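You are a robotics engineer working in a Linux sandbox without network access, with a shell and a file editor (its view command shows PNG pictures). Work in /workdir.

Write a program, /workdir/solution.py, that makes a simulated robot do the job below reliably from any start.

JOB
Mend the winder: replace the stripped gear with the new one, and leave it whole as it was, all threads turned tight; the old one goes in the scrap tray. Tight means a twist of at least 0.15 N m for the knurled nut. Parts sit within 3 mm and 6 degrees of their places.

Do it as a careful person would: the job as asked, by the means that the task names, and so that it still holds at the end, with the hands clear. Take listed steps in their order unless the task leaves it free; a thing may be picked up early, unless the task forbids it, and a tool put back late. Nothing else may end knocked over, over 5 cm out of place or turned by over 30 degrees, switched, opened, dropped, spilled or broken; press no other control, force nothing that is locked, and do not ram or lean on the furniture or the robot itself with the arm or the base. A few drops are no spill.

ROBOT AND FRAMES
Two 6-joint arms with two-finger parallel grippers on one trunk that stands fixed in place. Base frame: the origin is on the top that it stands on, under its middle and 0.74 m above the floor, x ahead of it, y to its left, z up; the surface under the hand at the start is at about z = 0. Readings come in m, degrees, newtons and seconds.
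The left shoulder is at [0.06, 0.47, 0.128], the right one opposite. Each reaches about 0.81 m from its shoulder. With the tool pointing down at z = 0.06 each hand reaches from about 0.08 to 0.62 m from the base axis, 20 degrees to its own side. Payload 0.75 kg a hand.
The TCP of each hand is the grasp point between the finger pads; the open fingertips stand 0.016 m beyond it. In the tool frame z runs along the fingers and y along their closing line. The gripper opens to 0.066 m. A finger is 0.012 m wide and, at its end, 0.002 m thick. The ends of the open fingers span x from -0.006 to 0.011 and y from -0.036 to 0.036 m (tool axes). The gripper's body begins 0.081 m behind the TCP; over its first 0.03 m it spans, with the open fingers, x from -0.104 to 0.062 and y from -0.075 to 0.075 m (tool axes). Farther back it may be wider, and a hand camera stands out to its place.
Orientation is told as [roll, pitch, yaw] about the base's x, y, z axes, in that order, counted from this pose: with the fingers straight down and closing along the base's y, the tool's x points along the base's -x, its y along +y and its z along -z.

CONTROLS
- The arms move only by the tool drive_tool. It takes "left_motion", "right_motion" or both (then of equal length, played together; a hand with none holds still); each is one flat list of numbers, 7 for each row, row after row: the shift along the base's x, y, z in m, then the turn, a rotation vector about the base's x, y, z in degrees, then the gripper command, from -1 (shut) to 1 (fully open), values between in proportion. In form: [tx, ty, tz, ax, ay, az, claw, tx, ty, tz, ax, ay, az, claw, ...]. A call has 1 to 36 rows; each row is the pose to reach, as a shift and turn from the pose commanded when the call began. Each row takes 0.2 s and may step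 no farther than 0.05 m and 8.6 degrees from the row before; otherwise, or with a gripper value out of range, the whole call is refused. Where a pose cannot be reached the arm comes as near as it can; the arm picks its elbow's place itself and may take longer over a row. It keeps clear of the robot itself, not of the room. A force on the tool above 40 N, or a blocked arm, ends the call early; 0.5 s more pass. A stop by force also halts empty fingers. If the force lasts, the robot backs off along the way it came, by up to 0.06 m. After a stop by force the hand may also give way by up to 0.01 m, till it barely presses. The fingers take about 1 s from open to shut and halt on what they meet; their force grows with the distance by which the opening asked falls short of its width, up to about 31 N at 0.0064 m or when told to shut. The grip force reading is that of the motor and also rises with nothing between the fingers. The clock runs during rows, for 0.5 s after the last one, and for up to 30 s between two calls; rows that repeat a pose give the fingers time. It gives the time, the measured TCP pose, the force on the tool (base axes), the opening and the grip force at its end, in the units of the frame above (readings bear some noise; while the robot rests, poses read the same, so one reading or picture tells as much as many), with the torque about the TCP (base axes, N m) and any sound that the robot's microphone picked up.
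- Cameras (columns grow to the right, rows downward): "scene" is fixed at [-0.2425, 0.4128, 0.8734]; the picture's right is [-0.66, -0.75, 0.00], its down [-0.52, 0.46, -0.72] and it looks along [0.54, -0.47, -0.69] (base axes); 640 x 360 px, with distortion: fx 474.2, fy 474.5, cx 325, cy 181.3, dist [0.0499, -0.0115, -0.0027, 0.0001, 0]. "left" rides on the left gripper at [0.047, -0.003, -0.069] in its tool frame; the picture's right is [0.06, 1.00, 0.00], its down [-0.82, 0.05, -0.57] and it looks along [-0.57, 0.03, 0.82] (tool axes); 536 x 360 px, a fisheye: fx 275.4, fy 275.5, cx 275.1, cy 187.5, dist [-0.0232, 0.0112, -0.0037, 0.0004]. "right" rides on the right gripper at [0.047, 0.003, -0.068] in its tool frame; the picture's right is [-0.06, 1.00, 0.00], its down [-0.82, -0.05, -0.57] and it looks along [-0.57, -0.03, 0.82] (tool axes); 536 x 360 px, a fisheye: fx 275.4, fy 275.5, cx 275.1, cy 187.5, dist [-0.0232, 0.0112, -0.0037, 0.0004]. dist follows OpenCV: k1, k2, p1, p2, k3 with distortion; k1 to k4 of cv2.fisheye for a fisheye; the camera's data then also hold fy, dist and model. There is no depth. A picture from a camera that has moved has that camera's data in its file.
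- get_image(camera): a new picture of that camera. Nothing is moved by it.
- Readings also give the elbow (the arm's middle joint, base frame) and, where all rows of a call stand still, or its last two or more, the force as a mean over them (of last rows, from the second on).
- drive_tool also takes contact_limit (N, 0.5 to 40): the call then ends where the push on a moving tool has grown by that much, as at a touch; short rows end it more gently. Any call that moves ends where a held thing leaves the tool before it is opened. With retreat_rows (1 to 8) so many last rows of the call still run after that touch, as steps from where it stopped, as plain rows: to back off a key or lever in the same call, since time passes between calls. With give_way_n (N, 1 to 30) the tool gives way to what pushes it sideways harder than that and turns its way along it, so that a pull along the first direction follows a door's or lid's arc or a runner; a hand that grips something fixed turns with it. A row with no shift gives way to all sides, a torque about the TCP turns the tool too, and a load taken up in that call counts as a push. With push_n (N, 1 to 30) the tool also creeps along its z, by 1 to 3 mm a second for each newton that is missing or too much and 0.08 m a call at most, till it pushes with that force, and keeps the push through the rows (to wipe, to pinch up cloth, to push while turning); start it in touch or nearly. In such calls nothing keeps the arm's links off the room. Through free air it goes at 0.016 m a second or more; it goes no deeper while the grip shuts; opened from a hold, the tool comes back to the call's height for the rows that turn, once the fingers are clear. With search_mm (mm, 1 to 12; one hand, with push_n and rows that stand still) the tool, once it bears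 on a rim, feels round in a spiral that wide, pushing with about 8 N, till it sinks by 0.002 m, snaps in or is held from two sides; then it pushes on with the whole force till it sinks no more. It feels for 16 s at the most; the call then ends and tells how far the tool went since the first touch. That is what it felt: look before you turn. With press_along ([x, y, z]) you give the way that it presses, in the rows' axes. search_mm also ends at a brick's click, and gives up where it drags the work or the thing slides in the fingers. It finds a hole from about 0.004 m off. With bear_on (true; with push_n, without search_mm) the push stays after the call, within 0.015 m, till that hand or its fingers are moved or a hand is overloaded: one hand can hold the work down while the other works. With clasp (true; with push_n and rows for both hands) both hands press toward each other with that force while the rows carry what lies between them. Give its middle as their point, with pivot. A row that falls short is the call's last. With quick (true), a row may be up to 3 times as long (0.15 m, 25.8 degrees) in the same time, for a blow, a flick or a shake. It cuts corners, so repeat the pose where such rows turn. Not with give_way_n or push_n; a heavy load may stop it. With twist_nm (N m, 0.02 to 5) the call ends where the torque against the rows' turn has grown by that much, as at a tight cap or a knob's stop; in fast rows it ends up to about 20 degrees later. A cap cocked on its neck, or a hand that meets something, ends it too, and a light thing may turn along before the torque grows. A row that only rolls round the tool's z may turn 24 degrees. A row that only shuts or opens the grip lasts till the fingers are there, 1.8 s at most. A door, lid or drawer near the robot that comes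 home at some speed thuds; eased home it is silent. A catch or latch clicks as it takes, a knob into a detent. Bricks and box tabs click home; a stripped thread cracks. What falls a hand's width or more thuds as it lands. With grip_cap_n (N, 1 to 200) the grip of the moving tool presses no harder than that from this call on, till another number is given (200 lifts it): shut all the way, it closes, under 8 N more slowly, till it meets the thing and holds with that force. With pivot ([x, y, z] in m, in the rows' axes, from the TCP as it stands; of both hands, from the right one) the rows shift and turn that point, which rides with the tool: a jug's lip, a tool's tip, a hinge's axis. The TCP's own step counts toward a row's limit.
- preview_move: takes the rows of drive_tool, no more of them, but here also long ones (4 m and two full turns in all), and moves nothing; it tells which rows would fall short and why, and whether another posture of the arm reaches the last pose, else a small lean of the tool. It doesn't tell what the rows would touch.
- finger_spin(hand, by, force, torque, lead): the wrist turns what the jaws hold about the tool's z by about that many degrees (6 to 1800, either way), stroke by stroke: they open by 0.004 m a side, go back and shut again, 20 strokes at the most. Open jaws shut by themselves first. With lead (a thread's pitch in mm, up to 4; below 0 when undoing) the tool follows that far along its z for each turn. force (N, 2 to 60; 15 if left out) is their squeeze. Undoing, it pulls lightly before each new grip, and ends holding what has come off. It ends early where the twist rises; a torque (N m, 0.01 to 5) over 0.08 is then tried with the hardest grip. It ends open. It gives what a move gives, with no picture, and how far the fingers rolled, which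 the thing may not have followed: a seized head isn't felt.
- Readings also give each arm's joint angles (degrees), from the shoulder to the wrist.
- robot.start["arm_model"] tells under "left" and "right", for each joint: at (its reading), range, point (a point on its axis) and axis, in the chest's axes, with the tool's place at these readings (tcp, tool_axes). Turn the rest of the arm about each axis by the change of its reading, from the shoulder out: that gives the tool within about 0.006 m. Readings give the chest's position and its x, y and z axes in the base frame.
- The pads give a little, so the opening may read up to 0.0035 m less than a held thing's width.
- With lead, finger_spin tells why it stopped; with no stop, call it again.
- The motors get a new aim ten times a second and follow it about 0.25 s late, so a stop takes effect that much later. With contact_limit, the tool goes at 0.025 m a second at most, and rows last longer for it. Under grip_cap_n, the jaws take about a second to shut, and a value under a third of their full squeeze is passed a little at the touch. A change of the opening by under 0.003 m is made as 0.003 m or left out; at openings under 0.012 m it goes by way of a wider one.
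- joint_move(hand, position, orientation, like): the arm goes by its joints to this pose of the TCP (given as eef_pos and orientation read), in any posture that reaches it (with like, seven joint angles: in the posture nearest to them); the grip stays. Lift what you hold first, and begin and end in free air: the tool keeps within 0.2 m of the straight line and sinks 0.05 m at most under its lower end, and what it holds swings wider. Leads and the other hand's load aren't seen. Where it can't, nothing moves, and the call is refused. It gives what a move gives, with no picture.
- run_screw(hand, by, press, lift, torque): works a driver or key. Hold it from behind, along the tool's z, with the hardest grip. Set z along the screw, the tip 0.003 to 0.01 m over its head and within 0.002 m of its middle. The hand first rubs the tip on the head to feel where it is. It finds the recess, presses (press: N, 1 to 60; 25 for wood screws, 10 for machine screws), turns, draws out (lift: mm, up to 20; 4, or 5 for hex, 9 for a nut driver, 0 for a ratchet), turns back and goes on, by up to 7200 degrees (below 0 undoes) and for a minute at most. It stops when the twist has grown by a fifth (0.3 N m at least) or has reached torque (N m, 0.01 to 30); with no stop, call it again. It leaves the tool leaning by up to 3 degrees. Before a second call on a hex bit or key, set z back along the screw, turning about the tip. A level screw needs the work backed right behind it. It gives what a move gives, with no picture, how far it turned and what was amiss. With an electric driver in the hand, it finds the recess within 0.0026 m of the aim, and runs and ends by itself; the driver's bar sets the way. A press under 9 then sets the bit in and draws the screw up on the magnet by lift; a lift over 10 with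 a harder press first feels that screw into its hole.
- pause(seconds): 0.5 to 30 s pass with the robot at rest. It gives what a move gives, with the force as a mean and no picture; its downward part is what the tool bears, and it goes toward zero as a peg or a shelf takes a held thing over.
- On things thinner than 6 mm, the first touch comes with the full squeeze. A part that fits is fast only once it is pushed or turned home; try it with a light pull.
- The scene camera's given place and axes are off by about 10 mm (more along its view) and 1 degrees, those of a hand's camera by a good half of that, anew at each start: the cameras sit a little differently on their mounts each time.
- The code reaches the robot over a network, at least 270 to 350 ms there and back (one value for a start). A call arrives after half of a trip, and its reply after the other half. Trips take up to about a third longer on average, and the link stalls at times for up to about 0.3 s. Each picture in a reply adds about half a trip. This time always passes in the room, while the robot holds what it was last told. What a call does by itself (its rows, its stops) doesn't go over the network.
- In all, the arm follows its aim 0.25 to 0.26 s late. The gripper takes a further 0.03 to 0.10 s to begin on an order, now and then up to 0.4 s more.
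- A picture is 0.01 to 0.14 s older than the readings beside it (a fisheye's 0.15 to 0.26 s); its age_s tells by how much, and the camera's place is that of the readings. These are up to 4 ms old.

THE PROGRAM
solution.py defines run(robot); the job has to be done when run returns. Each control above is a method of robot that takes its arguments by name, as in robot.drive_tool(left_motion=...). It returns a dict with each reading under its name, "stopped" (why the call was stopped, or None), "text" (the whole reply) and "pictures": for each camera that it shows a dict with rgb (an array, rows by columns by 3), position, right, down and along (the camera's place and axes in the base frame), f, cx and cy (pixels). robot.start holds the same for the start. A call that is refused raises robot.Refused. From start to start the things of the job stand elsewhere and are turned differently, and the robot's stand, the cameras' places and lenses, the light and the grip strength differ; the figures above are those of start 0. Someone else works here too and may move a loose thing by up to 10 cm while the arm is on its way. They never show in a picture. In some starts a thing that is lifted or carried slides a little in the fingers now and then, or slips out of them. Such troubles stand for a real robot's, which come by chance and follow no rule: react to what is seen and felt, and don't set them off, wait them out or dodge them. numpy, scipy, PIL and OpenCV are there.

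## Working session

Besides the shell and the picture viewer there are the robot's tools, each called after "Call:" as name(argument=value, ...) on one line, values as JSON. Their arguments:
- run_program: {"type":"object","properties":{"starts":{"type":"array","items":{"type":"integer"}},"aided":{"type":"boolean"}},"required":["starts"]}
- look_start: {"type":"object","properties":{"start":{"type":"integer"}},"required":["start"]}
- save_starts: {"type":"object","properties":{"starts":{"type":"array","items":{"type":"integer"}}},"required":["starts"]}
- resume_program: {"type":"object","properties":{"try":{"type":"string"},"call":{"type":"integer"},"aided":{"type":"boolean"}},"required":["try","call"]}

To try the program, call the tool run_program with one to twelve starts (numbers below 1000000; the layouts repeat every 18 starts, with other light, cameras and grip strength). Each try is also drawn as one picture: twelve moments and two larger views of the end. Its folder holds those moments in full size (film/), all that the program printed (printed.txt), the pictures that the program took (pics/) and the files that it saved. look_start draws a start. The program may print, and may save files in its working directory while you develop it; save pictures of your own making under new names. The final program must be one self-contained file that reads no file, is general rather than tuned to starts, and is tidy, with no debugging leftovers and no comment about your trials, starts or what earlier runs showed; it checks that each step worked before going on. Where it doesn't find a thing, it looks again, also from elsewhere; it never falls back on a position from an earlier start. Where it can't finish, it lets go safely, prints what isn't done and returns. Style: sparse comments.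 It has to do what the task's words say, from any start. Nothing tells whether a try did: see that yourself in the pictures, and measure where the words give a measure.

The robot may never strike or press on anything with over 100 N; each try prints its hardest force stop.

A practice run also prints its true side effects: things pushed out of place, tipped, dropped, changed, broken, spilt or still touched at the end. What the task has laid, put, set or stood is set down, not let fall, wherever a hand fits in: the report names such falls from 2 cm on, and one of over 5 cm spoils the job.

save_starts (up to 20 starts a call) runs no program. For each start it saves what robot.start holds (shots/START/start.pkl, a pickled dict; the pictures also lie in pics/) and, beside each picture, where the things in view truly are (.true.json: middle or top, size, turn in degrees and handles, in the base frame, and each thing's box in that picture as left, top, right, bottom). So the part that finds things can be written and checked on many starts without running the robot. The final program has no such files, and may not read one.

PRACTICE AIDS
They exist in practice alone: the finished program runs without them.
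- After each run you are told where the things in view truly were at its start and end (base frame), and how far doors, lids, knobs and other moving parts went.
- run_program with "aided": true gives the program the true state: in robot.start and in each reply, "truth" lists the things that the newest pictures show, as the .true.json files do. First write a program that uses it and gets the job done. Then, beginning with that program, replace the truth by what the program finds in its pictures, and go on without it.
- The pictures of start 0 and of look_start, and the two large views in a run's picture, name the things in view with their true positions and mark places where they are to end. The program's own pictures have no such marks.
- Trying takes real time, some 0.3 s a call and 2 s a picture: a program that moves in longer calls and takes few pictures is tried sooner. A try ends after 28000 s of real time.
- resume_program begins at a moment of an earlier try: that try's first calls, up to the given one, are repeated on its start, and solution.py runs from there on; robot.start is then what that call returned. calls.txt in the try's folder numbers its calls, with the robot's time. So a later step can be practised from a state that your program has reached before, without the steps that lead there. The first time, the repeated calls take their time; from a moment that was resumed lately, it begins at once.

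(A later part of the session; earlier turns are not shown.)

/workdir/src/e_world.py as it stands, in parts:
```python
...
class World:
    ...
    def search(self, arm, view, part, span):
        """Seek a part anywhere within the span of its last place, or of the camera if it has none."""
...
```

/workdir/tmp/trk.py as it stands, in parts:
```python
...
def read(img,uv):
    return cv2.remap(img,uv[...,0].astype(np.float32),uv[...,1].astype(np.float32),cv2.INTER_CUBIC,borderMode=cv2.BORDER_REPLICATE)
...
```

```bash
cd /workdir && export PYTHONPATH=$PYTHONPATH:tmp && cat tmp/seg.py; cat > tmp/covlow.py <<'EOF'
import re,sys,os
for run in sorted(r for r in os.listdir('/workdir/runs') if r[:3] in sys.argv[1].split(',')):
    if sys.argv[2:] and run[9:] not in sys.argv[2:]: continue
    txt=open(f'/workdir/runs/{run}/dev.txt').read()
    for m in re.finditer(r'put_on (\w)\w+ cover\n(.*?)(=====|free_hands)',txt,re.S):
        out=[];last=''
        for l in m[2].split('\n'):
            if ' look ' in l: w=re.findall(r'winder (\d\.\d+)',l);ok='winder' in re.search(r'\[.*?\]',l)[0];last='%s%s'%('W' if ok else 'w',w[-1][1:] if w else '')
            e=re.search(r'cover: true \[(.*?)\] yaw (\S+) tilt (\S+) \| err \[(.*?)\] yaw (\S+)',l)
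            if e: last+='(%s %s|%s t%s)'%(','.join('%.0f'%(float(x)-o) for x,o in zip(e[1].split()[:2],(-15,0))),e[2],','.join(e[4].split()+[e[5]]),e[3])
            e=re.search(r'^ *(\d+).* lower .*/\S+ (\S+) .*-> (\w)',l)
            if e: out.append('%s %s %s'%(e[1],last,e[3]));last=''
        print(run[:3],run[9:],m[1],' '.join(out[:int(os.environ.get('N',9))]),'FAIL'*(m[3]!='====='))
EOF
N=2 python tmp/covlow.py 016,017,018
```

```text
"""seg.py BATCH 'put_on right cover' [starts]: compact log of each such call"""
import sys,glob,re
b,key=sys.argv[1:3]
for f in sorted(glob.glob(f'/workdir/runs/{b}_start*/dev.txt'),key=lambda f:int(re.search(r'start(\d+)',f)[1])):
    s=re.search(r'start(\d+)',f)[1]
    if sys.argv[3:] and s not in sys.argv[3:]: continue
    L=open(f).read().split('\n')
    for i,l in enumerate(L):
        m=re.match(r' *(\d+) +\d+( +)'+key,l)
        if not m: continue
        out=[];d=len(m[2])
        for l in L[i+1:]:
            mm=re.match(r' *(\d+) +\d+( +)(.*)',l)
            if mm:
                t=mm[3]
                if 'RAISED' in t: out.append('RAISED '+t[10:60]);break
                if len(mm[2])<=d: break
                if t.startswith('look'):
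                    w=re.search(r'\] winder ([\d.]+)',t);out.append('|%s w%s'%(mm[1],w[1][1:] if w else '-'))
                elif t.startswith('lower'): out.append('LOWER(%s z%s F%s)'%(re.search(r'-> (\w)',t)[1],re.search(r'hand \[ *\S+ +\S+ +([\d.]+)',t)[1],re.search(r'Fz (\S+)',t)[1]))
                elif t.startswith('align'): out.append('al%.1f'%(1e3*float(re.search(r'-> (\S+)',t)[1])))
                elif t.startswith('!!'): out.append('!!'+('snap' if 'snap' in t else t[-50:]))
                elif t.startswith('tighten'): break
            else:
                m2=re.search(r'true \[(.*?)\] yaw (\S+) tilt (\S+) \| err \[(.*?)\] yaw (\S+)',l)
                if m2: out.append('t%s/%s e%s'%(','.join('%.1f'%float(x) for x in m2[1].split()),m2[2],','.join('%.1f'%float(x) for x in m2[4].split())))
        print(s,' '.join(out))
017 36 r 196 W.00(2,-0 0|-1.3,0.5,0.6,-0.1 t0) T 200 W.93(2,-0 0|-0.9,0.,1.8,-0.2 t0) T 
017 38 r 200 W.98(-1,1 0|1.5,-0.3,0.5,0.2 t1) T 203 W.97(-2,0 0|2.8,-0.,0.,-0.1 t1) T 
017 39 r 195 W.98(-0,1 0|-0.1,-0.8,0.8,-0.0 t0) T 198 W.98(1,0 0|-0.2,0.1,1.1,0.0 t1) T 
017 40 r 201 W.00(-0,0 -1|2.1,-0.1,0.4,0.7 t0) T 205 W.99(-1,-0 0|2.2,0.2,0.5,0.1 t1) T 
017 41 r 232 W.00(-1,2 0|1.1,-0.4,0.4,0.0 t1) T 235 W.00(-2,1 0|2.4,-0.7,-0.1,-0.0 t1) T 
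017 42 r  FAIL
017 43 r 202 W.00(-1,-1 0|1.8,0.4,1.3,0.2 t1) T 206 W.98(-2,1 0|1.9,0.1,1.3,-0.1 t1) T 
017 48 r 249 W.95(-2,-0 0|0.6,-0.6,0.3,0.1 t1) T 253 W.96(0,1 0|0.7,-0.8,0.2,0.4 t1) T 
017 51 r 221 W.00(-3,-2 1|3.2,0.9,-0.2,-0.7 t2) F 224 W.00(-3,-0 1|2.8,0.6,0.,-1.0 t0) T 
017 53 r 218 W.00(2,-1 0|-0.6,0.9,0.8,-0.2 t0) T 221 W.00(-0,-1 0|0.8,0.4,0.1,-0.0 t1) T 
018 44 r 194 W.00(-1,-1 -1|0.5,0.5,0.1,0.8 t1) T 197 W.96(-1,-1 0|-0.1,1.,0.7,0.1 t1) T 
018 47 r 213 W.99(-2,1 0|4.1,-0.,0.5,0.0 t2) F 217 W.00(-3,-0 0|4.,0.3,-0.5,0.0 t1) F FAIL
018 47 r 260 W.00(0,-0 0|0.6,0.,-0.1,-0.0 t1) T 264 W.96(0,-0 0|1.4,-0.2,1.1,-0.1 t1) T 
018 49 r 194 W.00(-2,0 0|3.3,0.2,1.1,0.0 t1) F 198 W.00(-1,0 0|2.6,-0.3,0.8,0.2 t2) T 
018 50 r 213 W.97(-2,2 0|2.1,-0.4,-0.7,-0.1 t2) F 217 W.00(-2,0 0|3.2,-0.2,-0.3,0.2 t1) T FAIL
018 50 r 313 W.00(-2,1 0|3.1,-1.2,0.5,-0.2 t2) F 317 W.00(-3,1 0|4.1,-1.2,0.3,0.1 t1) F FAIL
018 50 r 360 W.99(-3,3 0|3.,-1.1,0.6,-0.1 t2) F 364 W.00(-4,2 0|4.,-1.2,0.9,0.2 t1) F FAIL
018 50 r 408 W.00(-1,0 0|3.,-0.3,0.1,0.1 t2) F 412 W.00(-3,0 0|2.7,-0.7,0.4,0.0 t1) F 
018 52 r 205 W.00(-2,-1 0|1.3,0.6,0.1,0.1 t2) T 209 W.00(-1,0 0|2.8,0.,0.5,-0.3 t1) T 
018 55 r 204 w(-2,-1 0|1.,1.4,1.6,0.1 t0) T 208 W.53(-0,-1 0|-0.1,2.1,1.1,-0.3 t1) T 
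018 60 r 206 W.96(0,1 0|-0.2,0.6,1.,0.0 t1) T 210 W.83(-1,0 1|-1.1,0.6,0.6,-0.6 t1) T 
018 61 r 257 W.00(0,-0 0|1.,0.1,0.2,0.1 t1) F 261 W.00(-0,-1 0|0.9,0.5,-0.4,0.0 t2) T 
018 63 l 213 W.99(-1,1 0|1.2,-0.6,0.6,0.0 t1) T 217 W.99(0,1 0|1.2,-0.6,0.1,0.1 t0) T 
018 71 r 212 w(-1,1 0|1.2,-1.7,-0.3,-0.0 t1) T 216 w(-1,2 0|1.5,-1.7,-1.2,-0.1 t3) F FAIL
018 71 r 276 w(-2,2 0|1.3,-2.2,-0.6,-0.1 t1) T 279 w(-1,2 1|0.9,-1.9,-1.6,-0.7 t1) T 
018 82 r 204 w(-0,-1 0|0.7,0.5,-1.5,-0.0 t1) T 208 W.93(-1,-1 0|-0.,0.9,0.2,-0.1 t0) T 
```

```bash
cd /workdir; wc -l src/*.py; cat build.sh mk.sh; ls runs | tail -30
```

```text
  249 src/a_geom.py
  362 src/b_vision.py
   90 src/c_model.py
  265 src/d_arm.py
  166 src/dev.py
  299 src/e_world.py
  129 src/f_plan.py
  421 src/g_job.py
   13 src/h_run.py
 1994 total
#!/bin/bash
# build.sh extra-files... : joins the sources into solution.py
cd /workdir; cat src/[a-z]_*.py "$@" > solution.py
#!/bin/bash
# mk.sh 'python line' : dev build
cd /workdir; echo "$1" > tmp/cfg.py; ./build.sh src/dev.py tmp/cfg.py; python -m py_compile solution.py && echo built
016_start24
016_start26
016_start27
016_start29
016_start30
016_start31
017_start36
017_start37
017_start38
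017_start39
017_start40
017_start41
017_start42
017_start43
017_start45
017_start48
017_start51
017_start53
018_start44
018_start47
018_start49
018_start50
018_start52
018_start55
018_start60
018_start61
018_start63
018_start66
018_start71
018_start82
```

```bash
cd /workdir; cat src/g_job.py
```

```text
# ---------------------------------------------------------------- the work

LOOKOUTS = [(0.18, 0.12, 0), (0.36, 0.28, 0), (0.20, 0.36, 0), (0.30, 0.12, -60), (0.26, 0.20, -130), (0.40, 0.42, 0)]
FEELERS = np.array([(0, 0), (0, 0), (1, 0), (0, 1), (-1, 0), (0, -1)]) * 1.2 * MM
STROKES = 7
TWISTS = 0.24, 0.22, 0.21, 0.20, 0.19


class Job(Planner):
    def use(self, arm):
        for other in self.busy - {arm}:
            self.withdraw(other)
        self.busy.add(arm)

    def withdraw(self, arm):
        self.travel(arm, arm.rest, OPEN)
        self.busy.discard(arm)

    def travel(self, arm, goal, opening=None):
        """Over to a pose, no higher than it takes to clear what lies on the way."""
        part, points = self.held(arm), hand_cloud(max(arm.gap, opening or 0))
        if part:
            points, opening = np.vstack([points, apply(part.T, part.cloud)]), None
        pace = 0.025 if part else 0.035
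        way = arm.between(arm.hand, goal, pace)
        levels = self.levels(way, points, self.table.heights(self.clouds(arm), MARGIN if part else MARGIN + 5 * MM))
        climb, descend = levels[[0, -1]] > np.array([way[0][2, 3], goal[2, 3]]) + 2 * MM
        way = [arm.within_reach(raised(T, z - T[2, 3])) for T, z in zip(way, levels)]
        if descend:
            way.append(arm.within_reach(goal))
        if climb and (opening or 0) > arm.gap + 3 * MM:
            arm.move(way[0])
            climb = False
        arm.move(*way[0 if climb else 1:], pace=1.2 * pace, opening=opening)

    def lower(self, arm, goal, enough, push=8.0, steps=5, step=3 * MM):
        """Down to the goal and on, till the hand is at the height that is enough (True), bears on something or snaps it home."""
        arm.snapped = False
        for k in range(steps):
            target = raised(goal, -step * k)
            arm.glide(target, pace=5 * MM, free=False)
            if arm.hand[2, 3] < enough:
                return True
            if arm.snapped or arm.borne > push and arm.hand[2, 3] > target[2, 3] + 1.5 * MM:
                break
        return False

    def over(self, part, H):
        """The hand's pose, drawn back square to its jaws till the fingertips are well above the part."""
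        back = unit(UP - H[:3, 1] * H[2, 1])
        height = self.cloud(part)[:, 2].max() + 18 * MM - apply(H, hand_cloud(0)[:4])[:, 2].min()
        return shifted(H, back * height / back[2])

    # ------------------------------------------------------------ finding

    def lookout(self, arm, x, y, yaw):
        side = np.sign(arm.shoulder[1])
        return hand_pose((x, side * y, 0.3), side * yaw * DEG)

    def survey(self, arm, things, views):
        """Look over one side of the table: the camera's place, the winder, that side's things and its bare room."""
        self.use(arm)
        things = [self.winder, *things]
        for n, spot in enumerate(LOOKOUTS):
            if n >= views and not things:
                return
            self.travel(arm, self.lookout(arm, *spot), OPEN)
            with suppress(Setback):
                view = self.picture(arm)
                if self.winder not in things:
                    self.look(arm, view)
                for part in list(things):
                    if (part is self.winder or self.winder not in things) and self.search(arm, view, part, 0.3):
                        things.remove(part)
                if self.winder not in things:
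                    self.table.note(view, arm.hand @ arm.mount, self.scene())
        if self.winder in things:
            raise Trouble(f"the {arm.side} hand's camera did not find the winder")

    def seek_from(self, arm, H, part, span):
        self.use(arm)
        self.travel(arm, raised(H, self.levels([H], hand_cloud(OPEN), self.table.heights(self.clouds(arm), MARGIN))[0] - H[2, 3]), OPEN)
        view = self.picture(arm)
        self.look(arm, view)
        return self.search(arm, view, part, span)

    def view_of(self, arms, part, height, yaw):
        """An arm and its hand's pose for a look down on the place where a part is or was."""
        p = self.cloud(part).mean(0) * LEVEL
        p = unit(p) * max(norm(p), 0.15) + UP * height
        poses = {arm: hand_pose(p, arm.bearing(p) + yaw * DEG) @ flat(0.015) for arm in arms}
        arm = max(arms, key=lambda a: min(a.spare_reach(poses[a]), 0.02) + 0.03 * (a in self.busy))
        return arm, arm.within_reach(poses[arm], 0.02)

    def find(self, part):
        """Seek a lost part from over its last place first, then from all the lookouts; a fallen one again from close by."""
        arms = [arm for arm in self.arms if self.held(arm)] or sorted(self.arms, key=lambda arm: arm not in self.busy)
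        views = [(*self.view_of(arms, part, 0.22, yaw), 0.2) for yaw in (0, 110, -110) if part.T is not None]
        for arm, H, span in views + [(arm, self.lookout(arm, *spot), 0.45) for arm in arms for spot in LOOKOUTS]:
            if self.seek_from(arm, H, part, span):
                height = self.cloud(part)[:, 2].max() + 0.05 + 0.4 * np.ptp(part.cloud[:, 0])
                if not part.fallen or any(self.seek_from(*self.view_of(arms, part, height, yaw), part, 0.03) for yaw in (50, -70)):
                    return
                self.lose(part)
        raise Trouble(f"the {part.name} is nowhere to be seen")

    # ------------------------------------------------------------ picking up

    def descend(self, arm, part, G):
        """Down round a part; gives by how much the fingertips stayed short, on something beside a fallen one."""
        above = arm.within_reach(nudged(G, 0.75 * gap_between(self.over(part, G), G)))
        try:
            arm.move(above, G, pace=0.01, **({"contact_limit": 20} if part.fallen else {}))
        except Setback:
            if not (part.fallen and is_near(arm.hand, G, 10 * MM, 6 * DEG)):
                raise
            return arm.hand[2, 3] - G[2, 3] + 2 * MM
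        return 0

    def approach(self, part, goal=None):
        """Bring an open hand round a part, wherever it is now."""
        for _ in range(5):
            arm, grip, hand, direct = self.choose_grip(part, goal)
            self.use(arm)

            def target():
                return arm.leaning(self.where(part) @ hand)

            planned = target()
            self.failed_grips.append(planned)
            self.travel(arm, self.over(part, planned), grip.opening)
            self.check(arm, part)
            if is_near(target(), planned, 15 * MM, 15 * DEG):
                planned = target()
                short = self.descend(arm, part, planned)
                self.check(arm, part)
                if is_near(target(), planned, 7 * MM, 10 * DEG):
                    arm.align(raised(target(), short), PAD, close=1.5 * MM, free=not part.fallen)
                    return arm, grip, direct
                arm.move(arm.within_reach(self.over(part, arm.hand)), pace=0.02)
        raise Setback(f"the hand did not get round the {part.name}")

    def take(self, part, goal):
        """Pick a part up; gives the arm and whether it holds the part fit for its goal."""
        arm, grip, direct = self.approach(part, goal)
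        mounted = part.parent is self.winder
        if mounted and part in self.nuts:
            self.undo(arm, part)
        else:
            arm.jaws(0)
        if abs(arm.gap - grip.width) > 2 * MM + 0.05 * grip.width:
            self.lose(part)
            raise Setback(f"the fingers missed the {part.name}")
        self.failed_grips.clear()
        if mounted and part is self.old:
            self.new.home = flat(*part.home[:3, 3], yaw_of(part.T))
        self.jolt()
        T = inv(arm.hand) @ self.where(part)
        part.place(arm, shifted(T, [0, -(T @ grip.T)[1, 3], 0]), HELD)
        part.seated, part.fallen = False, grip is part.handle
        self.see(arm, part)
        arm.rise(max(part.mouths[0] + 8 * MM - self.where(part)[2, 3] if mounted else 0, 15 * MM), pace=0.008)
        self.check(arm, part, mounted)
        return arm, direct

    def shift(self, part, goal, put):
        arm, direct = self.take(part, goal)
        (put if direct else self.park)(arm, part)

    # ------------------------------------------------------------ setting down

    def let_go(self, arm, part):
        arm.jaws(arm.gap + 18 * MM)
        arm.move(arm.within_reach(self.over(part, arm.hand)), pace=0.02)

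    def set_down(self, arm, part, spot):
        self.travel(arm, raised(spot @ inv(part.T), MARGIN))
        self.see(arm, part)
        G = spot @ inv(part.T)
        self.lower(arm, raised(G, -1 * MM), G[2, 3] - 15 * MM, 7, 7)
        arm.relax()
        part.place(None, shifted(spot, (self.where(part) - spot)[:3, 3] * LEVEL), LAID)
        self.let_go(arm, part)
        if part.fallen:
            self.lose(part)
        else:
            self.see(arm, part)

    def park(self, arm, part):
        kept = None
        if self.cover.parent is self.winder and not self.new.seated:
            kept = self.choose_spot(self.right, self.cover, self.cover.grip.hand())[1]
        spot = self.choose_spot(arm, part, inv(part.T), [] if kept is None else [apply(kept, self.cover.cloud)])[1]
        if spot is None:
            raise Trouble(f"there is no room to lay the {part.name}")
        self.set_down(arm, part, spot)

    def tray_floor(self):
        return flat(*apply(self.scrap.T, UP * 4 * MM))

    def discard(self, arm, part):
        def spot():
            yaw = self.choose_seat(arm, part, self.tray_floor(), inv(part.T))[1]
            if yaw is None:
                raise Setback("the scrap tray is out of this hand's reach")
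            return self.tray_floor() @ flat(yaw=yaw)

        self.travel(arm, raised(spot() @ inv(part.T), 55 * MM))
        self.check(arm, self.scrap)
        self.set_down(arm, part, spot())

    # ------------------------------------------------------------ fitting

    def thread_on(self, arm, part):
        """Thread a held part onto its shafts. Gives the hand's pose for each height of the part over the table."""
        def goal(height):
            return arm.leaning(self.winder.T @ part.home @ flat(*aside, height - part.home[2, 3], yaw) @ inv(part.T), 4 * MM)

        aside = FEELERS[0]
        for hover in (80 if part.cog else 14, 14, 14, 14):
            yaw = self.choose_seat(arm, part, self.winder.T @ part.home, inv(part.T))[1]
            if yaw is None:
                raise Setback("the winder is out of this hand's reach")
            self.travel(arm, goal(part.mouths[0] + hover * MM))
            self.check(arm, part, mounted=True)
            if is_near(goal(part.mouths[0] + 14 * MM), arm.hand, 20 * MM, 15 * DEG):
                break
        for mouth in part.mouths:
            for attempt, aside in enumerate(FEELERS):
                if part.cog and mouth == part.mouths[-1] and attempt > 1:
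                    yaw += 4 * DEG
                free = mouth in (part.mouths[:-1] if part.cog else part.mouths[:1])
                arm.glide(goal(mouth + 3.5 * MM), part.T[:3, 3], free=free and not attempt)
                for _ in range(3):
                    self.check(arm, part, mounted=True)
                    if arm.align(goal(mouth + 3.5 * MM), part.T[:3, 3], 1 * MM, free) < 2.5 * MM:
                        break
                if self.lower(arm, goal(mouth - 5 * MM), goal(mouth - (3 - attempt / 4) * MM)[2, 3]):
                    break
                self.jolt()
            else:
                self.winder.lost = self.blinded(arm)
                raise Setback(f"the {part.name} does not go on")
        return goal

    def put_on(self, arm, part):
        goal, pressed = self.thread_on(arm, part), part in (self.cone, self.crank)
        seat = part.home[2, 3] + 6 * MM * (part in self.nuts)
        self.lower(arm, goal(seat - 1 * MM), goal(seat - 6 * MM)[2, 3], *((26, 12, 4 * MM) if pressed else (6, 6)))
        self.jolt()
        arm.relax()
        if not arm.snapped:
            self.check(arm, part, mounted=True)
            if self.where(part)[2, 3] > seat + 4 * MM:
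                raise Setback(f"the {part.name} does not go home")
        part.place(self.winder, flat(*part.home[:2, 3], seat, yaw_of(inv(self.winder.T) @ self.where(part))), MOUNTED)
        if part in self.nuts:
            return self.tighten(arm, part)
        self.let_go(arm, part)
        if pressed and not arm.snapped:
            self.press_home(arm, part)
        self.check(arm, part)
        off = gap_between(part.T, part.home)
        if off[2] > 3 * MM or tilt_of(part.T) > 4 * DEG or part.period and abs(off[5]) > 5 * DEG:
            raise Setback(f"the {part.name} does not sit right")
        self.seat(part, yaw_of(part.T))

    def press_home(self, arm, part):
        """Press on a part's hub with the fingertips, for when the grip slid before the part snapped in."""
        self.check(arm, part)
        top = apply(self.where(part), UP * part.cloud[np.hypot(*part.cloud[:, :2].T) < 15 * MM, 2].max())
        G, back = arm.leaning(hand_pose(top + UP * 16 * MM, hand_yaw(arm.hand))), arm.hand
        arm.jaws(0.55 * part.grip.width)
        arm.glide(raised(G, 5 * MM))
        self.lower(arm, G, G[2, 3] - 7 * MM, 30, 14)
        arm.relax()
        arm.move(back, pace=0.02, opening=part.grip.opening)

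    # ------------------------------------------------------------ nuts

    def gauge(self, arm, nut):
        """How high a nut on its stud stands over the cover."""
        nut.place(self.winder, raised(nut.home, nut.T[2, 3] - nut.home[2, 3]), slack(0.3, 1.5, 0, 0))
        self.jolt(1 * MM, 0.5 * DEG)
        self.check(arm, nut)
        return nut.T[2, 3] - nut.home[2, 3]

    def set_round(self, arm, nut):
        """Set the open hand round a nut on its stud, clear of the cover; gives the nut's height."""
        height = self.gauge(arm, nut)
        T = self.winder.T @ raised(nut.home, 2 * MM + 0.7 * np.clip(height, 0, 6 * MM))
        G = arm.leaning(T @ nut.grip.hand(hand_yaw(arm.hand) - yaw_of(T)))
        for close in (2.5, 3, 3.5, 4, 4):
            arm.align(G, PAD, close=1.5 * MM)
            if is_near(arm.hand, G, close * MM, 4 * DEG):
                return height
        raise Setback(f"the hand does not settle round the {nut.name}")

    def undo(self, arm, nut):
        """Unscrew a nut stroke by stroke; the fingers end shut on it."""
        for _ in range(2 * STROKES + 2):
            free = self.set_round(arm, nut) > 4 * MM and nut.strokes_out >= STROKES
            back = [] if free else [(-SWING, nut.grip.opening, 0), *[(SWING, nut.grip.opening, 0)] * 2]
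            arm.roll((arm.aim[5], 0, 0), (-SWING, 0, 0), (-SWING, 0, 0), *back)
            nut.strokes_out += 1
            if free:
                return
        raise Trouble(f"the {nut.name} does not come off")

    def tighten(self, arm, nut):
        """Run a nut down by strokes of the wrist, and turn it tight by feel."""
        nut.strokes_out, dip = min(nut.strokes_out, STROKES), 2 * MM
        while True:
            arm.roll((arm.aim[5], nut.grip.opening, 0), *[(-SWING, nut.grip.opening, 0)] * 2)
            self.set_round(arm, nut)
            if nut.strokes_out <= 1:
                break
            turned = arm.roll((arm.aim[5], 0, 0), (arm.aim[5], 0, dip), (SWING, 0, dip), (SWING, 0, 0), twist_nm=0.15)
            nut.strokes_out = nut.strokes_out - 1 if turned else 1
        tight, nut.spins = arm.spin(TWISTS[min(nut.spins, len(TWISTS) - 1)]), nut.spins + 1
        arm.rise(0.03, free=True)
        arm.jaws(max(arm.gap, nut.grip.opening))
        height = self.gauge(arm, nut)
        if tight and height < 3 * MM:
            self.seat(nut, 0)
        elif tight or height > 5 * MM:
            nut.strokes_out = 0
            raise Setback(f"the {nut.name} does not run down")

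    # ------------------------------------------------------------ steps: each makes one attempt, or gives True when it is done

    def look_round(self):
        self.withdraw(self.left)
        self.survey(self.right, [self.scrap], 3)
        self.survey(self.left, [self.spares, self.new], 1)
        for part in (self.scrap, self.new):
            if part.lost:
                self.find(part)
        return True

    def take_off(self, part):
        over_winder = (np.abs(apply(inv(self.winder.T), self.cloud(part))[:, :2]) < self.winder.cloud[:, :2].max(0)).all(1)
        return not over_winder.any() or self.shift(part, None, self.park)

    def scrap_old(self):
        in_tray = (np.abs(apply(inv(self.scrap.T), self.cloud(self.old).mean(0))[:2]) < [0.055, 0.045]).all()
        if in_tray and (not self.old.fallen or tilt_of(self.old.T) > TOPPLED):
            self.old.fallen = False
            return True
        return self.shift(self.old, self.tray_floor(), self.discard)

    def refit(self, part):
        if part.seated:
            return True
        if part in self.nuts and part.parent is self.winder and part.strokes_out:
            return self.tighten(self.approach(part)[0], part)
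        return self.shift(part, self.winder.T @ part.home, self.put_on)

    def clear_hands(self):
        for arm in list(self.busy):
            self.withdraw(arm)
        return True

    def steps(self):
        off = [self.cone, self.crank, self.cone_nut, self.crank_nut, self.cover]
        return [("look over the table", self.look_round),
                *[(f"take off the {part.name}", partial(self.take_off, part)) for part in off],
                ("lay the old gear in the scrap tray", self.scrap_old),
                *[(f"fit the {part.name}", partial(self.refit, part)) for part in [self.new, *off[::-1]]],
                ("clear the hands", self.clear_hands)]

    def free_hands(self):
        """After a setback: back off, and lay aside what is still held."""
        self.jolt(5 * MM, 2 * DEG)
        for arm in list(self.busy):
            part = self.held(arm)
            arm.relax()
            if part and arm.gap < 5 * MM:
                self.lose(part)
            if not self.held(arm):
                arm.jaws(arm.gap + 18 * MM * (arm.opening == 0))
            arm.rise(25 * MM, pace=0.01)
            if self.held(arm):
                if self.winder.lost and not self.blinded(arm):
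                    self.find(self.winder)
                self.see(arm, part)
                self.park(arm, part)
        for part in self.parts:
            part.lost |= part.fallen

    def carry_out(self, step):
        upset = False
        for _ in range(12):
            try:
                if upset:
                    self.free_hands()
                upset = False
                for part in self.parts:
                    if part.lost and part.T is not None:
                        self.find(part)
                if step():
                    return
            except Setback as why:
                print(f"Setback: {why}.")
                upset = True
        raise Trouble("the step kept going wrong")

    def give_up(self):
        with suppress(Trouble):
            self.free_hands()
        for arm in list(self.busy):
            with suppress(Trouble):
                part = self.held(arm)
                if part:
                    self.lower(arm, arm.hand, 0, steps=40, step=5 * MM)
                    arm.relax()
                    self.lose(part)
                    self.let_go(arm, part)
                self.withdraw(arm)
```

```bash
cd /workdir; cat src/e_world.py src/c_model.py
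```

```text
# ---------------------------------------------------------------- what is where

TIP = pose((0, 0, 0.014))
PLAY = np.array([1 * MM, 1 * MM, 0.5 * DEG])
GUESSES = np.array([(7, 0), (-7, 0), (0, 5), (0, -5)]) * MM
FINE, NEAR, WIDE, WIDEST = (3.5, 3, 2.5), (8, 5, 3, 2.5), (14, 10, 7, 5, 3, 2.5), (20, 16, 14, 10, 7, 5, 3, 2.5)


class Table:
    """Which cells of the table top the cameras have seen bare."""

    cell = 5 * MM
    grid = lattice((-0.1, -0.7), (0.7, 0.7), cell)

    def __init__(self):
        self.bare, self.taken = np.zeros((2, *self.grid.shape[:2]), bool)

    def note(self, view, cam, scene):
        light = view.raw[..., 2]
        plain = (view.misfit(TABLE, view.raw) < 12) & (np.abs(light - cv2.medianBlur(light, 5)) < 0.04)
        plain &= cv2.morphologyEx(light, cv2.MORPH_GRADIENT, np.ones((3, 3))) < 0.13
        plain, seen = view.tones_at(cam, self.grid, cv2.blur(plain.astype(np.float32), (3, 3)))
        ways = apply(inv(cam), self.grid)
        seen = ndimage.binary_erosion(seen, iterations=2) & (np.linalg.norm(ways, axis=2) < 1.6 * cam[2, 3])
        uncovered = cast(cam, unit(ways.reshape(-1, 3)), scene)[1].reshape(seen.shape) == TABLE
        self.bare |= seen & uncovered & (plain > 0.5)
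        self.taken = (self.taken | seen & (plain < 0.5)) & ndimage.binary_erosion(uncovered, iterations=3, border_value=1)

    def cells(self, points):
        index = np.round((points[..., :2] - self.grid[0, 0, :2]) / self.cell).astype(int)
        return tuple(np.moveaxis(index.clip(0, np.array(self.bare.shape) - 1), -1, 0))

    def may_hold(self, points):
        """Where a fallen part is worth seeking: off the trunk's foot and the clutter."""
        clutter = ndimage.binary_closing(ndimage.binary_opening(self.taken), iterations=4)
        return ~clutter[self.cells(points)] & (np.hypot(points[..., 0], points[..., 1]) > 0.07) & (points[..., 0] > 0)

    def heights(self, clouds, margin, clutter=0.04):
        """The height of whatever stands within the margin of each cell; what was not seen bare counts as low clutter."""
        top = np.where(self.bare & ~self.taken, 0.0, clutter)
        for cloud in clouds:
            np.maximum.at(top, self.cells(cloud), np.maximum(cloud[:, 2], MM))
        return ndimage.maximum_filter(top, 2 * round(margin / self.cell) + 1)

    def depths(self, points, heights):
        """How far each point lies under the top of things."""
        return heights[self.cells(points)] - points[..., 2]


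class World:
    """Keeps the arms' joint errors and the parts' poses in step with the hand cameras' pictures."""

    def __init__(self, robot):
        self.robot, self.table = robot, Table()
        self.arms = self.left, self.right = Arm(robot, "left"), Arm(robot, "right")
        self.parts = make_parts()
        (self.winder, self.cone, self.crank, self.cone_nut, self.crank_nut, self.cover,
         self.old, self.new, self.scrap, self.spares) = self.parts
        self.nuts = self.cone_nut, self.crank_nut
        for part in self.parts[1:7]:
            self.seat(part, 0)
        # Covariance of each arm's joint and camera errors, and of the x, y and yaw of the winder and of its cover on it.
        one = np.r_[np.array([1.5, 1.5, 1.5, 2.5, 3, 2.5]) * DEG, 0.7 * MM, 0.7 * MM, 0.5 * DEG, 0.5 * DEG]
        self.doubt = np.diag(np.r_[one, one, 0, 0, 0, 0.2 * PLAY] ** 2)

    def seat(self, part, yaw):
        turns = part is self.crank or bool(part.cog)
        part.place(self.winder, flat(*part.home[:3, 3], yaw * turns), slack(0.3, 0.5, 0, 2) * turns)
        part.seated = True

    def where(self, thing):
        if thing is None:
            return np.eye(4)
        return thing.hand if isinstance(thing, Arm) else self.where(thing.parent) @ thing.T

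    def cloud(self, part):
        return apply(self.where(part), part.cloud)

    def lose(self, part):
        if part is not self.winder:
            part.place(None, self.where(part), TUMBLED)
            part.seated, part.fallen = False, part.grip is not None
        part.lost = True

    def known(self, *without):
        if self.winder.T is None:
            return []
        return [part for part in self.parts if (part is self.winder or not part.lost)
                and part not in without and part.parent not in without]

    def scene(self, *without):
        return [(self.where(part), part.solids) for part in self.known(*without)]

    def clouds(self, *without):
        return [self.cloud(part) for part in self.known(*without)]

    def held(self, arm):
        return next((part for part in self.parts if part.parent is arm), None)

    def blinded(self, arm):
        """The cover, when held, fills nearly all of the hand's picture."""
        return self.cover.parent is arm

    def jolt(self, shift=2 * MM, twist=1 * DEG):
        """The winder stands loose and may have moved by about this much; so may its cover while no nut holds it."""
        play = 0.4 * PLAY * (not any(nut.seated for nut in self.nuts))
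        self.doubt = self.doubt + np.diag(np.r_[np.zeros(20), shift, shift, twist, play] ** 2)

    # ------------------------------------------------------------ looking

    def picture(self, arm):
        view = View(self.robot.get_image(camera=arm.side)["pictures"][arm.side], arm.white)
        if arm.white is None:
            mount = find_mount(view, arm.mount, arm.gap)
            if mount is None:
                raise Setback(f"the {arm.side} camera does not show its fingers clearly")
            arm.mount = mount
        hide_fingers(view, arm.mount, arm.gap)
        if arm.white is None:
            view.white = arm.white = view.table_tone(arm.hand @ arm.mount)
        return view

    def find_teeth(self, arm, view, gear):
        play = np.clip(3 * gear.slack[0], 1.5 * MM, 7 * MM)
        T, clear = tooth_phase(view, arm.hand @ arm.mount, self.where(gear), gear.cog, self.scene(), play)
        gear.cog.edges = clear > 0.025
        if gear.cog.edges:
            gear.T = inv(self.where(gear.parent)) @ T
        return gear.cog.edges

    def fit(self, arm, view, wanted, reaches, aside=(0, 0)):
        """Fit arm, winder and loose parts to a picture. Gives each part's share of edges found, and a way to adopt the fit."""
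        if wanted[0].cog and self.find_teeth(arm, view, wanted[0]):
            reaches = FINE
        known, own = self.known(), slice(0, 6) if arm is self.left else slice(10, 16)
        loose = [part for part in wanted if part.slack.any()]
        prior = np.diag(np.concatenate([np.zeros(26)] + [part.slack[part.slack > 0] for part in loose]) ** 2)
        prior[:26, :26] = self.doubt
        prior[own, own] += np.eye(6) * (0.08 * DEG + min(0.012 * np.abs(arm.q - arm.seen_at)[:3].sum(), 0.5 * DEG)) ** 2
        prior[20:23, 20:23] += np.diag([0.2 * MM, 0.2 * MM, 0.1 * DEG]) ** 2
        information = np.linalg.inv(prior)
        arms_before, before = [(a.bias, a.mount) for a in self.arms], {part: part.T for part in known}

        def put(x):
            for a, (bias, mount), y in zip(self.arms, arms_before, (x[:10], x[10:20])):
                a.bias = bias + y[:6]
                a.mount = nudged(TIP, np.r_[y[6:8], 0, y[8:10], 0]) @ inv(TIP) @ mount
            for part, y in ((self.winder, x[20:23]), (self.cover, x[23:26]))[:1 + self.cover.seated]:
                part.T = nudged(before[part], np.r_[y[:2], 0, 0, 0, y[2]])
            k = 26
            for part in loose:
                d, free = np.zeros(6), part.slack > 0
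                d[free], k = x[k:k + free.sum()], k + free.sum()
                part.T = nudged(before[part], d)
            hand = arm.hand
            return hand @ arm.mount, [hand @ part.T if part.parent is arm else self.where(part) for part in known]

        def adopt(parts_only=False):
            put(np.r_[0 * x[:26], x[26:]] if parts_only else x)
            if self.winder in shares:
                self.doubt, arm.seen_at = np.linalg.inv(H)[:26, :26], arm.q

        x = np.zeros(len(prior))
        x[20:22] = self.winder.T[:2, :2] @ aside
        for reach in reaches:
            edges = Edges(view, put(x)[0], self.scene(), [known.index(part) for part in wanted], reach)
            x, H = robust_step(lambda y: edges.offsets(view, *put(y)), x, information, 0.25 * reach, edges.found)
        good, shares = edges.found & (np.abs(edges.offsets(view, *put(x))) < 1.2), {}
        for part in wanted:
            mine = np.isin(edges.owner, [i for i, p in enumerate(known) if part in (p, p.parent)])
            if mine.sum() >= 10:
                shares[part] = np.average(good[mine], weights=np.where(edges.faint & ~good, 0.4, 1)[mine])
        put(0 * x)
        return shares, adopt

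    def match(self, arm, view, wanted, tries, least=0.5):
        """Fit as many of the wanted parts as the picture bears out, from several guesses if need be; gives those."""
        needs = {self.winder: least, self.cover: 0.5 if self.cover.parent else 0.7}
        while wanted:
            fits = []
            for reaches, aside in [(reaches, (0, 0)) for reaches in tries] + [(NEAR, aside) for aside in GUESSES]:
                shares, adopt = self.fit(arm, view, wanted, reaches, aside)
                astray = [part for part, share in shares.items() if share < needs.get(part, 0.5)]
                merit = shares.get(self.winder, 0 if any(aside) else 1) - 0.1 * any(aside)
                fits.append((merit, astray, shares, adopt))
                if max(fit[0] for fit in fits) > 0.75 and (merit > 0.75 and not astray or len(fits) >= len(tries)):
                    break
            _, astray, shares, adopt = max(fits, key=lambda fit: fit[0] - (self.winder in fit[1]) - 0.1 * len(fit[1]))
            if not astray:
                adopt()
                return set(shares)
            wanted = [part for part in wanted if part not in astray and part.parent not in astray]
        return set()

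    def look(self, arm, view, *parts, tries=None, least=0.5):
        """Bring the scene in line with a picture; gives the parts that it shows where they were expected."""
        tries = tries or ((WIDE, NEAR) if np.abs(arm.q - arm.seen_at).max() > 15 * DEG else (NEAR, WIDE))
        wanted = [part for part in self.known() if part in (self.winder, *parts) or part.parent in (self.winder, arm)]
        seen = self.match(arm, view, [part for part in wanted if not part.cog], tries, least)
        for gear in wanted:
            if gear.cog and gear in (*parts, self.held(arm)) and (self.match(arm, view, [gear], tries) or gear.cog.edges):
                seen.add(gear)
        return seen

    # ------------------------------------------------------------ seeking

    def patch(self, arm, view, part, span):
        cam = arm.hand @ arm.mount
        centre = cam[:3, 3] if part.T is None else self.cloud(part).mean(0)
        if span:
            centre = centre * LEVEL + UP * min(part.cloud[:, 2].mean(), 0.03)
        thing = [(np.eye(4), part.solids)] + [(p.T, p.solids) for p in self.parts if p.parent is part]
        return Search(view, cam, self.scene(part), thing, centre, span, self.table.may_hold if span and part.fallen else None)

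    def yaws(self, part, rest):
        """The turns at which to seek a part; the two that look much alike end for end keep to their last one."""
        if part in (self.winder, self.cover) and part.T is not None:
            return yaw_of(self.where(part)) + np.arange(-60, 61, 15) * DEG
        return np.arange(0, part.period or (2 * np.pi if abs(rest[2, 2]) < 0.99 else 0.1), 15 * DEG)

    def search_winder(self, arm, view, span):
        winder, before, doubt = self.winder, self.winder.T, self.doubt
        T, fit = self.patch(arm, view, winder, span).best(winder.rests[0], self.yaws(winder, winder.rests[0]))
        if fit > 0.12:
            winder.T = T
            self.jolt(0.05, 10 * DEG)
            if winder in self.look(arm, view, tries=(WIDE, NEAR), least=0.6):
                winder.lost = False
                return True
        winder.T, self.doubt = before, doubt
        return False

    def trial(self, arm, view, part):
        """Fit a guessed pose of a part alone, the first time from afar; gives its share of edges found."""
        for reaches in (WIDE, NEAR):
            shares, adopt = self.fit(arm, view, [part], reaches)
            adopt(parts_only=True)
        return shares.get(part, 0)

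    def search(self, arm, view, part, span):
        """Seek a part anywhere within the span of its last place, or of the camera if it has none."""
        if part is self.winder:
            return self.search_winder(arm, view, span)
        patch, before, lost = self.patch(arm, view, part, span), (part.parent, part.T, part.slack), part.lost
        guesses = [(*patch.best(rest, self.yaws(part, rest)), None, TUMBLED if part.fallen else 1.5 * LAID)
                   for rest in (part.rests if part.fallen else part.rests[:1])]
        if part.fallen:
            home = raised(part.home, min(part.strokes_out, 6) * MM)
            guesses.append((home, patch.evidence(self.winder.T @ home)[1], self.winder, MOUNTED))
        guesses = [guess for guess in guesses if guess[1] > 0.12]
        guesses.sort(key=lambda guess: -guess[1] * patch.evidence(self.where(guess[2]) @ guess[0])[0])
        best, found = 0, None
        for T, fit, parent, loose in guesses[:8]:
            part.place(parent, T, loose)
            share = self.trial(arm, view, part)
            if share < 0.5:
                part.T = T
            explained, agreed = patch.evidence(self.where(part))
            score = explained * (0.3 + share) * (1.15 if tilt_of(part.T) < 10 * DEG else 1)
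            if score > best and share + agreed > 1.15:
                best, found = score, (parent, part.T, loose)
        part.place(*(found or before))
        if not found:
            part.lost = lost
            return False
        T = inv(self.winder.T) @ self.where(part)
        if part.fallen and norm((T - part.home)[:2, 3]) < 6 * MM and tilt_of(T) < 10 * DEG:
            part.place(self.winder, T, MOUNTED)
        self.look(arm, view, part, tries=(WIDE, NEAR))
        return True

    def shows_colours(self, arm, view, part):
        return self.patch(arm, view, part, 0).evidence(self.where(part))[1] > 0.4

    def see(self, arm, part, mounted=False):
        """Look at a part, and at the winder if the part is on it or meant for it; what has moved is sought nearby."""
        view = self.picture(arm)
        seen = self.look(arm, view, part)
        if (mounted or part.parent is self.winder) and self.winder not in seen and not self.blinded(arm):
            if not self.search(arm, view, self.winder, 0.12):
                self.lose(self.winder)
                return False
            seen = self.look(arm, view, part)
        if part in seen:
            return True
        if part.parent is arm:
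            part.slack = 4 * HELD
            seen, part.slack = self.look(arm, view, part, tries=(WIDEST, WIDE)), HELD
            return part in seen or part.fallen and self.shows_colours(arm, view, part)
        found = self.shows_colours(arm, view, part) if part.parent else self.search(arm, view, part, 0.12)
        if not found:
            self.lose(part)
        return found

    def check(self, arm, part, mounted=False):
        if not self.see(arm, part, mounted):
            raise Setback(f"the {'winder' if self.winder.lost else part.name} is not where it should be")


# ---------------------------------------------------------------- the parts, in mm; the winder's x runs from crank to cone

def slack(xy, z, tilt, yaw):
    return np.array([xy * MM, xy * MM, z * MM, tilt * DEG, tilt * DEG, yaw * DEG])


FIXED, LAID, MOUNTED, HELD, TUMBLED = (slack(*s) for s in (
    (0, 0, 0, 0), (4, 0.5, 0.7, 4), (0.5, 3, 1.5, 3), (1.5, 1.5, 2, 2), (10, 12, 10, 10)))
PAD = np.array([0, 0, 8 * MM])


class Grip:
    """A place for the finger pads on a part: x, height and yaw, what the shut fingers read there, and their spare room."""

    def __init__(self, x, z, yaw, width, room=18):
        self.T, self.width, self.opening = flat(x * MM, 0, z * MM, yaw * DEG), width * MM, (width + room) * MM

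    def hand(self, yaw=0.0, lean=0.0):
        return self.T @ flat(yaw=yaw) @ pitched(-lean) @ pose(R=TOOL_DOWN) @ pose(-PAD)


class Part:
    """
    home: its place on the winder. period: the turn after which it looks the same, 0 if it is round.
    grip: where it is held when upright; handle: where it is held to be stood up again.
    mouths: its heights on the way home at which a shaft, pin, stud or tooth has to enter.
    tilts: the ways it can lie, each a turn about x and y and a height; the first is upright.
    """

    def __init__(self, name, solids, home=(0, 0, 0), period=0, grip=None, handle=None, mouths=(), tilts=((0, 0, 0),)):
        self.name, self.solids, self.period, self.grip, self.handle = name, solids, period * DEG, grip, handle
        self.home, self.mouths = pose(np.array(home) * MM), np.array(mouths) * MM
        self.cloud = np.vstack([solid.cloud() for solid in solids])
        self.cog = next((solid for solid in solids if isinstance(solid, Cog)), None)
        self.rests = [raised(self.grounded(pose(R=turn([x * DEG, 0, 0])) @ pitched(y * DEG)), z * MM) for x, y, z in tilts]
        self.seated = self.fallen = False
        self.strokes_out = self.spins = 0
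        self.place(None, None, FIXED)

    def grounded(self, T):
        return raised(T, -apply(T, self.cloud)[:, 2].min())

    def place(self, parent, T, loose):
        """parent carries the part (None is the table); loose is how far T may be off, in the parent's axes."""
        self.parent, self.T, self.slack, self.lost = parent, T, loose, T is None


def tray(colour, x0, x1, y, foot, floor, top, wall):
    walls = [((x0, -y), (x1, wall - y)), ((x0, y - wall), (x1, y)), ((x0, -y), (x0 + wall, y)), ((x1 - wall, -y), (x1, y))]
    return [Box(colour, (x0, -y, foot), (x1, y, floor), edges=False)] + [Box(colour, (*a, foot), (*b, top)) for a, b in walls]


def make_parts():
    body = [Box(SLATE, (-134.4, -59.6, 3.5), (134.4, 59.6, 17.2)), *tray(CREAM, -120, 90, 51.5, 17.2, 18, 44, 3),
            Round(GREY, -55, 0, 18, 26, 36, edges=False), Round(GREY, -55, 0, 20, 43.5, 11.8), Round(GREY, -55, 0, 20, 78.5, 6.7),
            Round(GREY, 41, 0, 18, 26, 16, edges=False), Round(GREY, 41, 0, 20, 43, 9.5), Round(GREY, 41, 0, 20, 70, 5.8),
            Round(STEEL, 3, 0, 10, 41, 3), Round(STEEL, 115, 30, 17, 98, 1.5, edges=False),
            Box(STEEL, (113, 20, 98), (117, 40, 117), edges=False)]
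    for x, y in ((77, -33), (-106, 33)):
        body += [Round(CREAM, x, y, 10, 43.9, 7), Round(STEEL, x, y, 40, 61, 3)]
    cover = [Box(CREAM, (-105, -51.5, 0), (105, 51.5, 4.9)), Box(CREAM, (4.5, -29.6, 3), (15.3, 29.6, 21))]
    crank = [Round(RED, 0, 0, 0, 22, 11.8), Box(RED, (-49, -6.9, 14), (0, 6.9, 20)), Round(WOOD, -49.2, 0, 20.5, 51, 8.7)]
    cone = [Round(GREEN, 0, 0, 0, 15, 12, edges=False), Round(GREEN, 0, 0, 15, 18, 29.9), Round(GREEN, 0, 0, 18, 94, 19.8, 14.5)]
    leaning = [(x, 0, z) for z, tilts in ((0, (0, -14, 14, -28, 28, -42, 42)), (44, (0, -25, 25))) for x in tilts]
    any_way = [(x, y, 0) for y, step in ((0, 45), (-45, 60), (45, 60), (-90, 360), (90, 360)) for x in range(0, 360, step)]

    def nut(name, x, y):
        return Part(name, [Round(GOLD, 0, 0, 0, 13.8, 13.1)], (x, y, 49), 0, Grip(0, 12, 0, 24.4, 17), Grip(0, 7, 0, 24.4),
                    [61], [(0, y, 0) for y in (0, 45, 90)])

    def gear(name, colour):
        solids = [Cog(colour, 8, 22), Round(colour, 0, 0, 8, 25, 9), Bore(colour, 0, 0, 25, 4.2)]
        return Part(name, solids, (3, 0, 18), 0, Grip(0, 19, 0, 16.6), Grip(0, 4, 0, 46.5), [70, 41, 26],
                    [(0, y, 0) for y in (0, 131, 180)])

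    return [
        Part("winder", body, period=360, tilts=[(0, 0, 3.5)]),
        Part("cone", cone, (41, 0, 56), 0, Grip(0, 61, 0, 33.6, 24), Grip(0, 61, 0, 33.6, 24), [70],
             [(0, y, 0) for y in (0, 40, 70, 101, 130, 180)]),
        Part("crank", crank, (-55, 0, 64), 360, Grip(0, 11, 180, 22.7), Grip(-49.2, 38, 0, 16.4), [78.5],
             [(0, -19, 0), (180, 26, 0), *any_way]),
        nut("cone nut", 77, -33),
        nut("crank nut", -106, 33),
        Part("cover", cover, (-15, 0, 44), 360, Grip(9.9, 16, 90, 11.2), None, [78.5, 70, 61], leaning + [(0, -11, 0), (0, 11, 0)]),
        gear("old gear", ORANGE),
        gear("new gear", WHITE),
        Part("scrap tray", tray(RED, -65, 65, 55, 0, 4, 35, 4), period=180),
        Part("spares tray", tray(BLUE, -60, 60, 60, 0, 4, 14, 4), period=90)]
```

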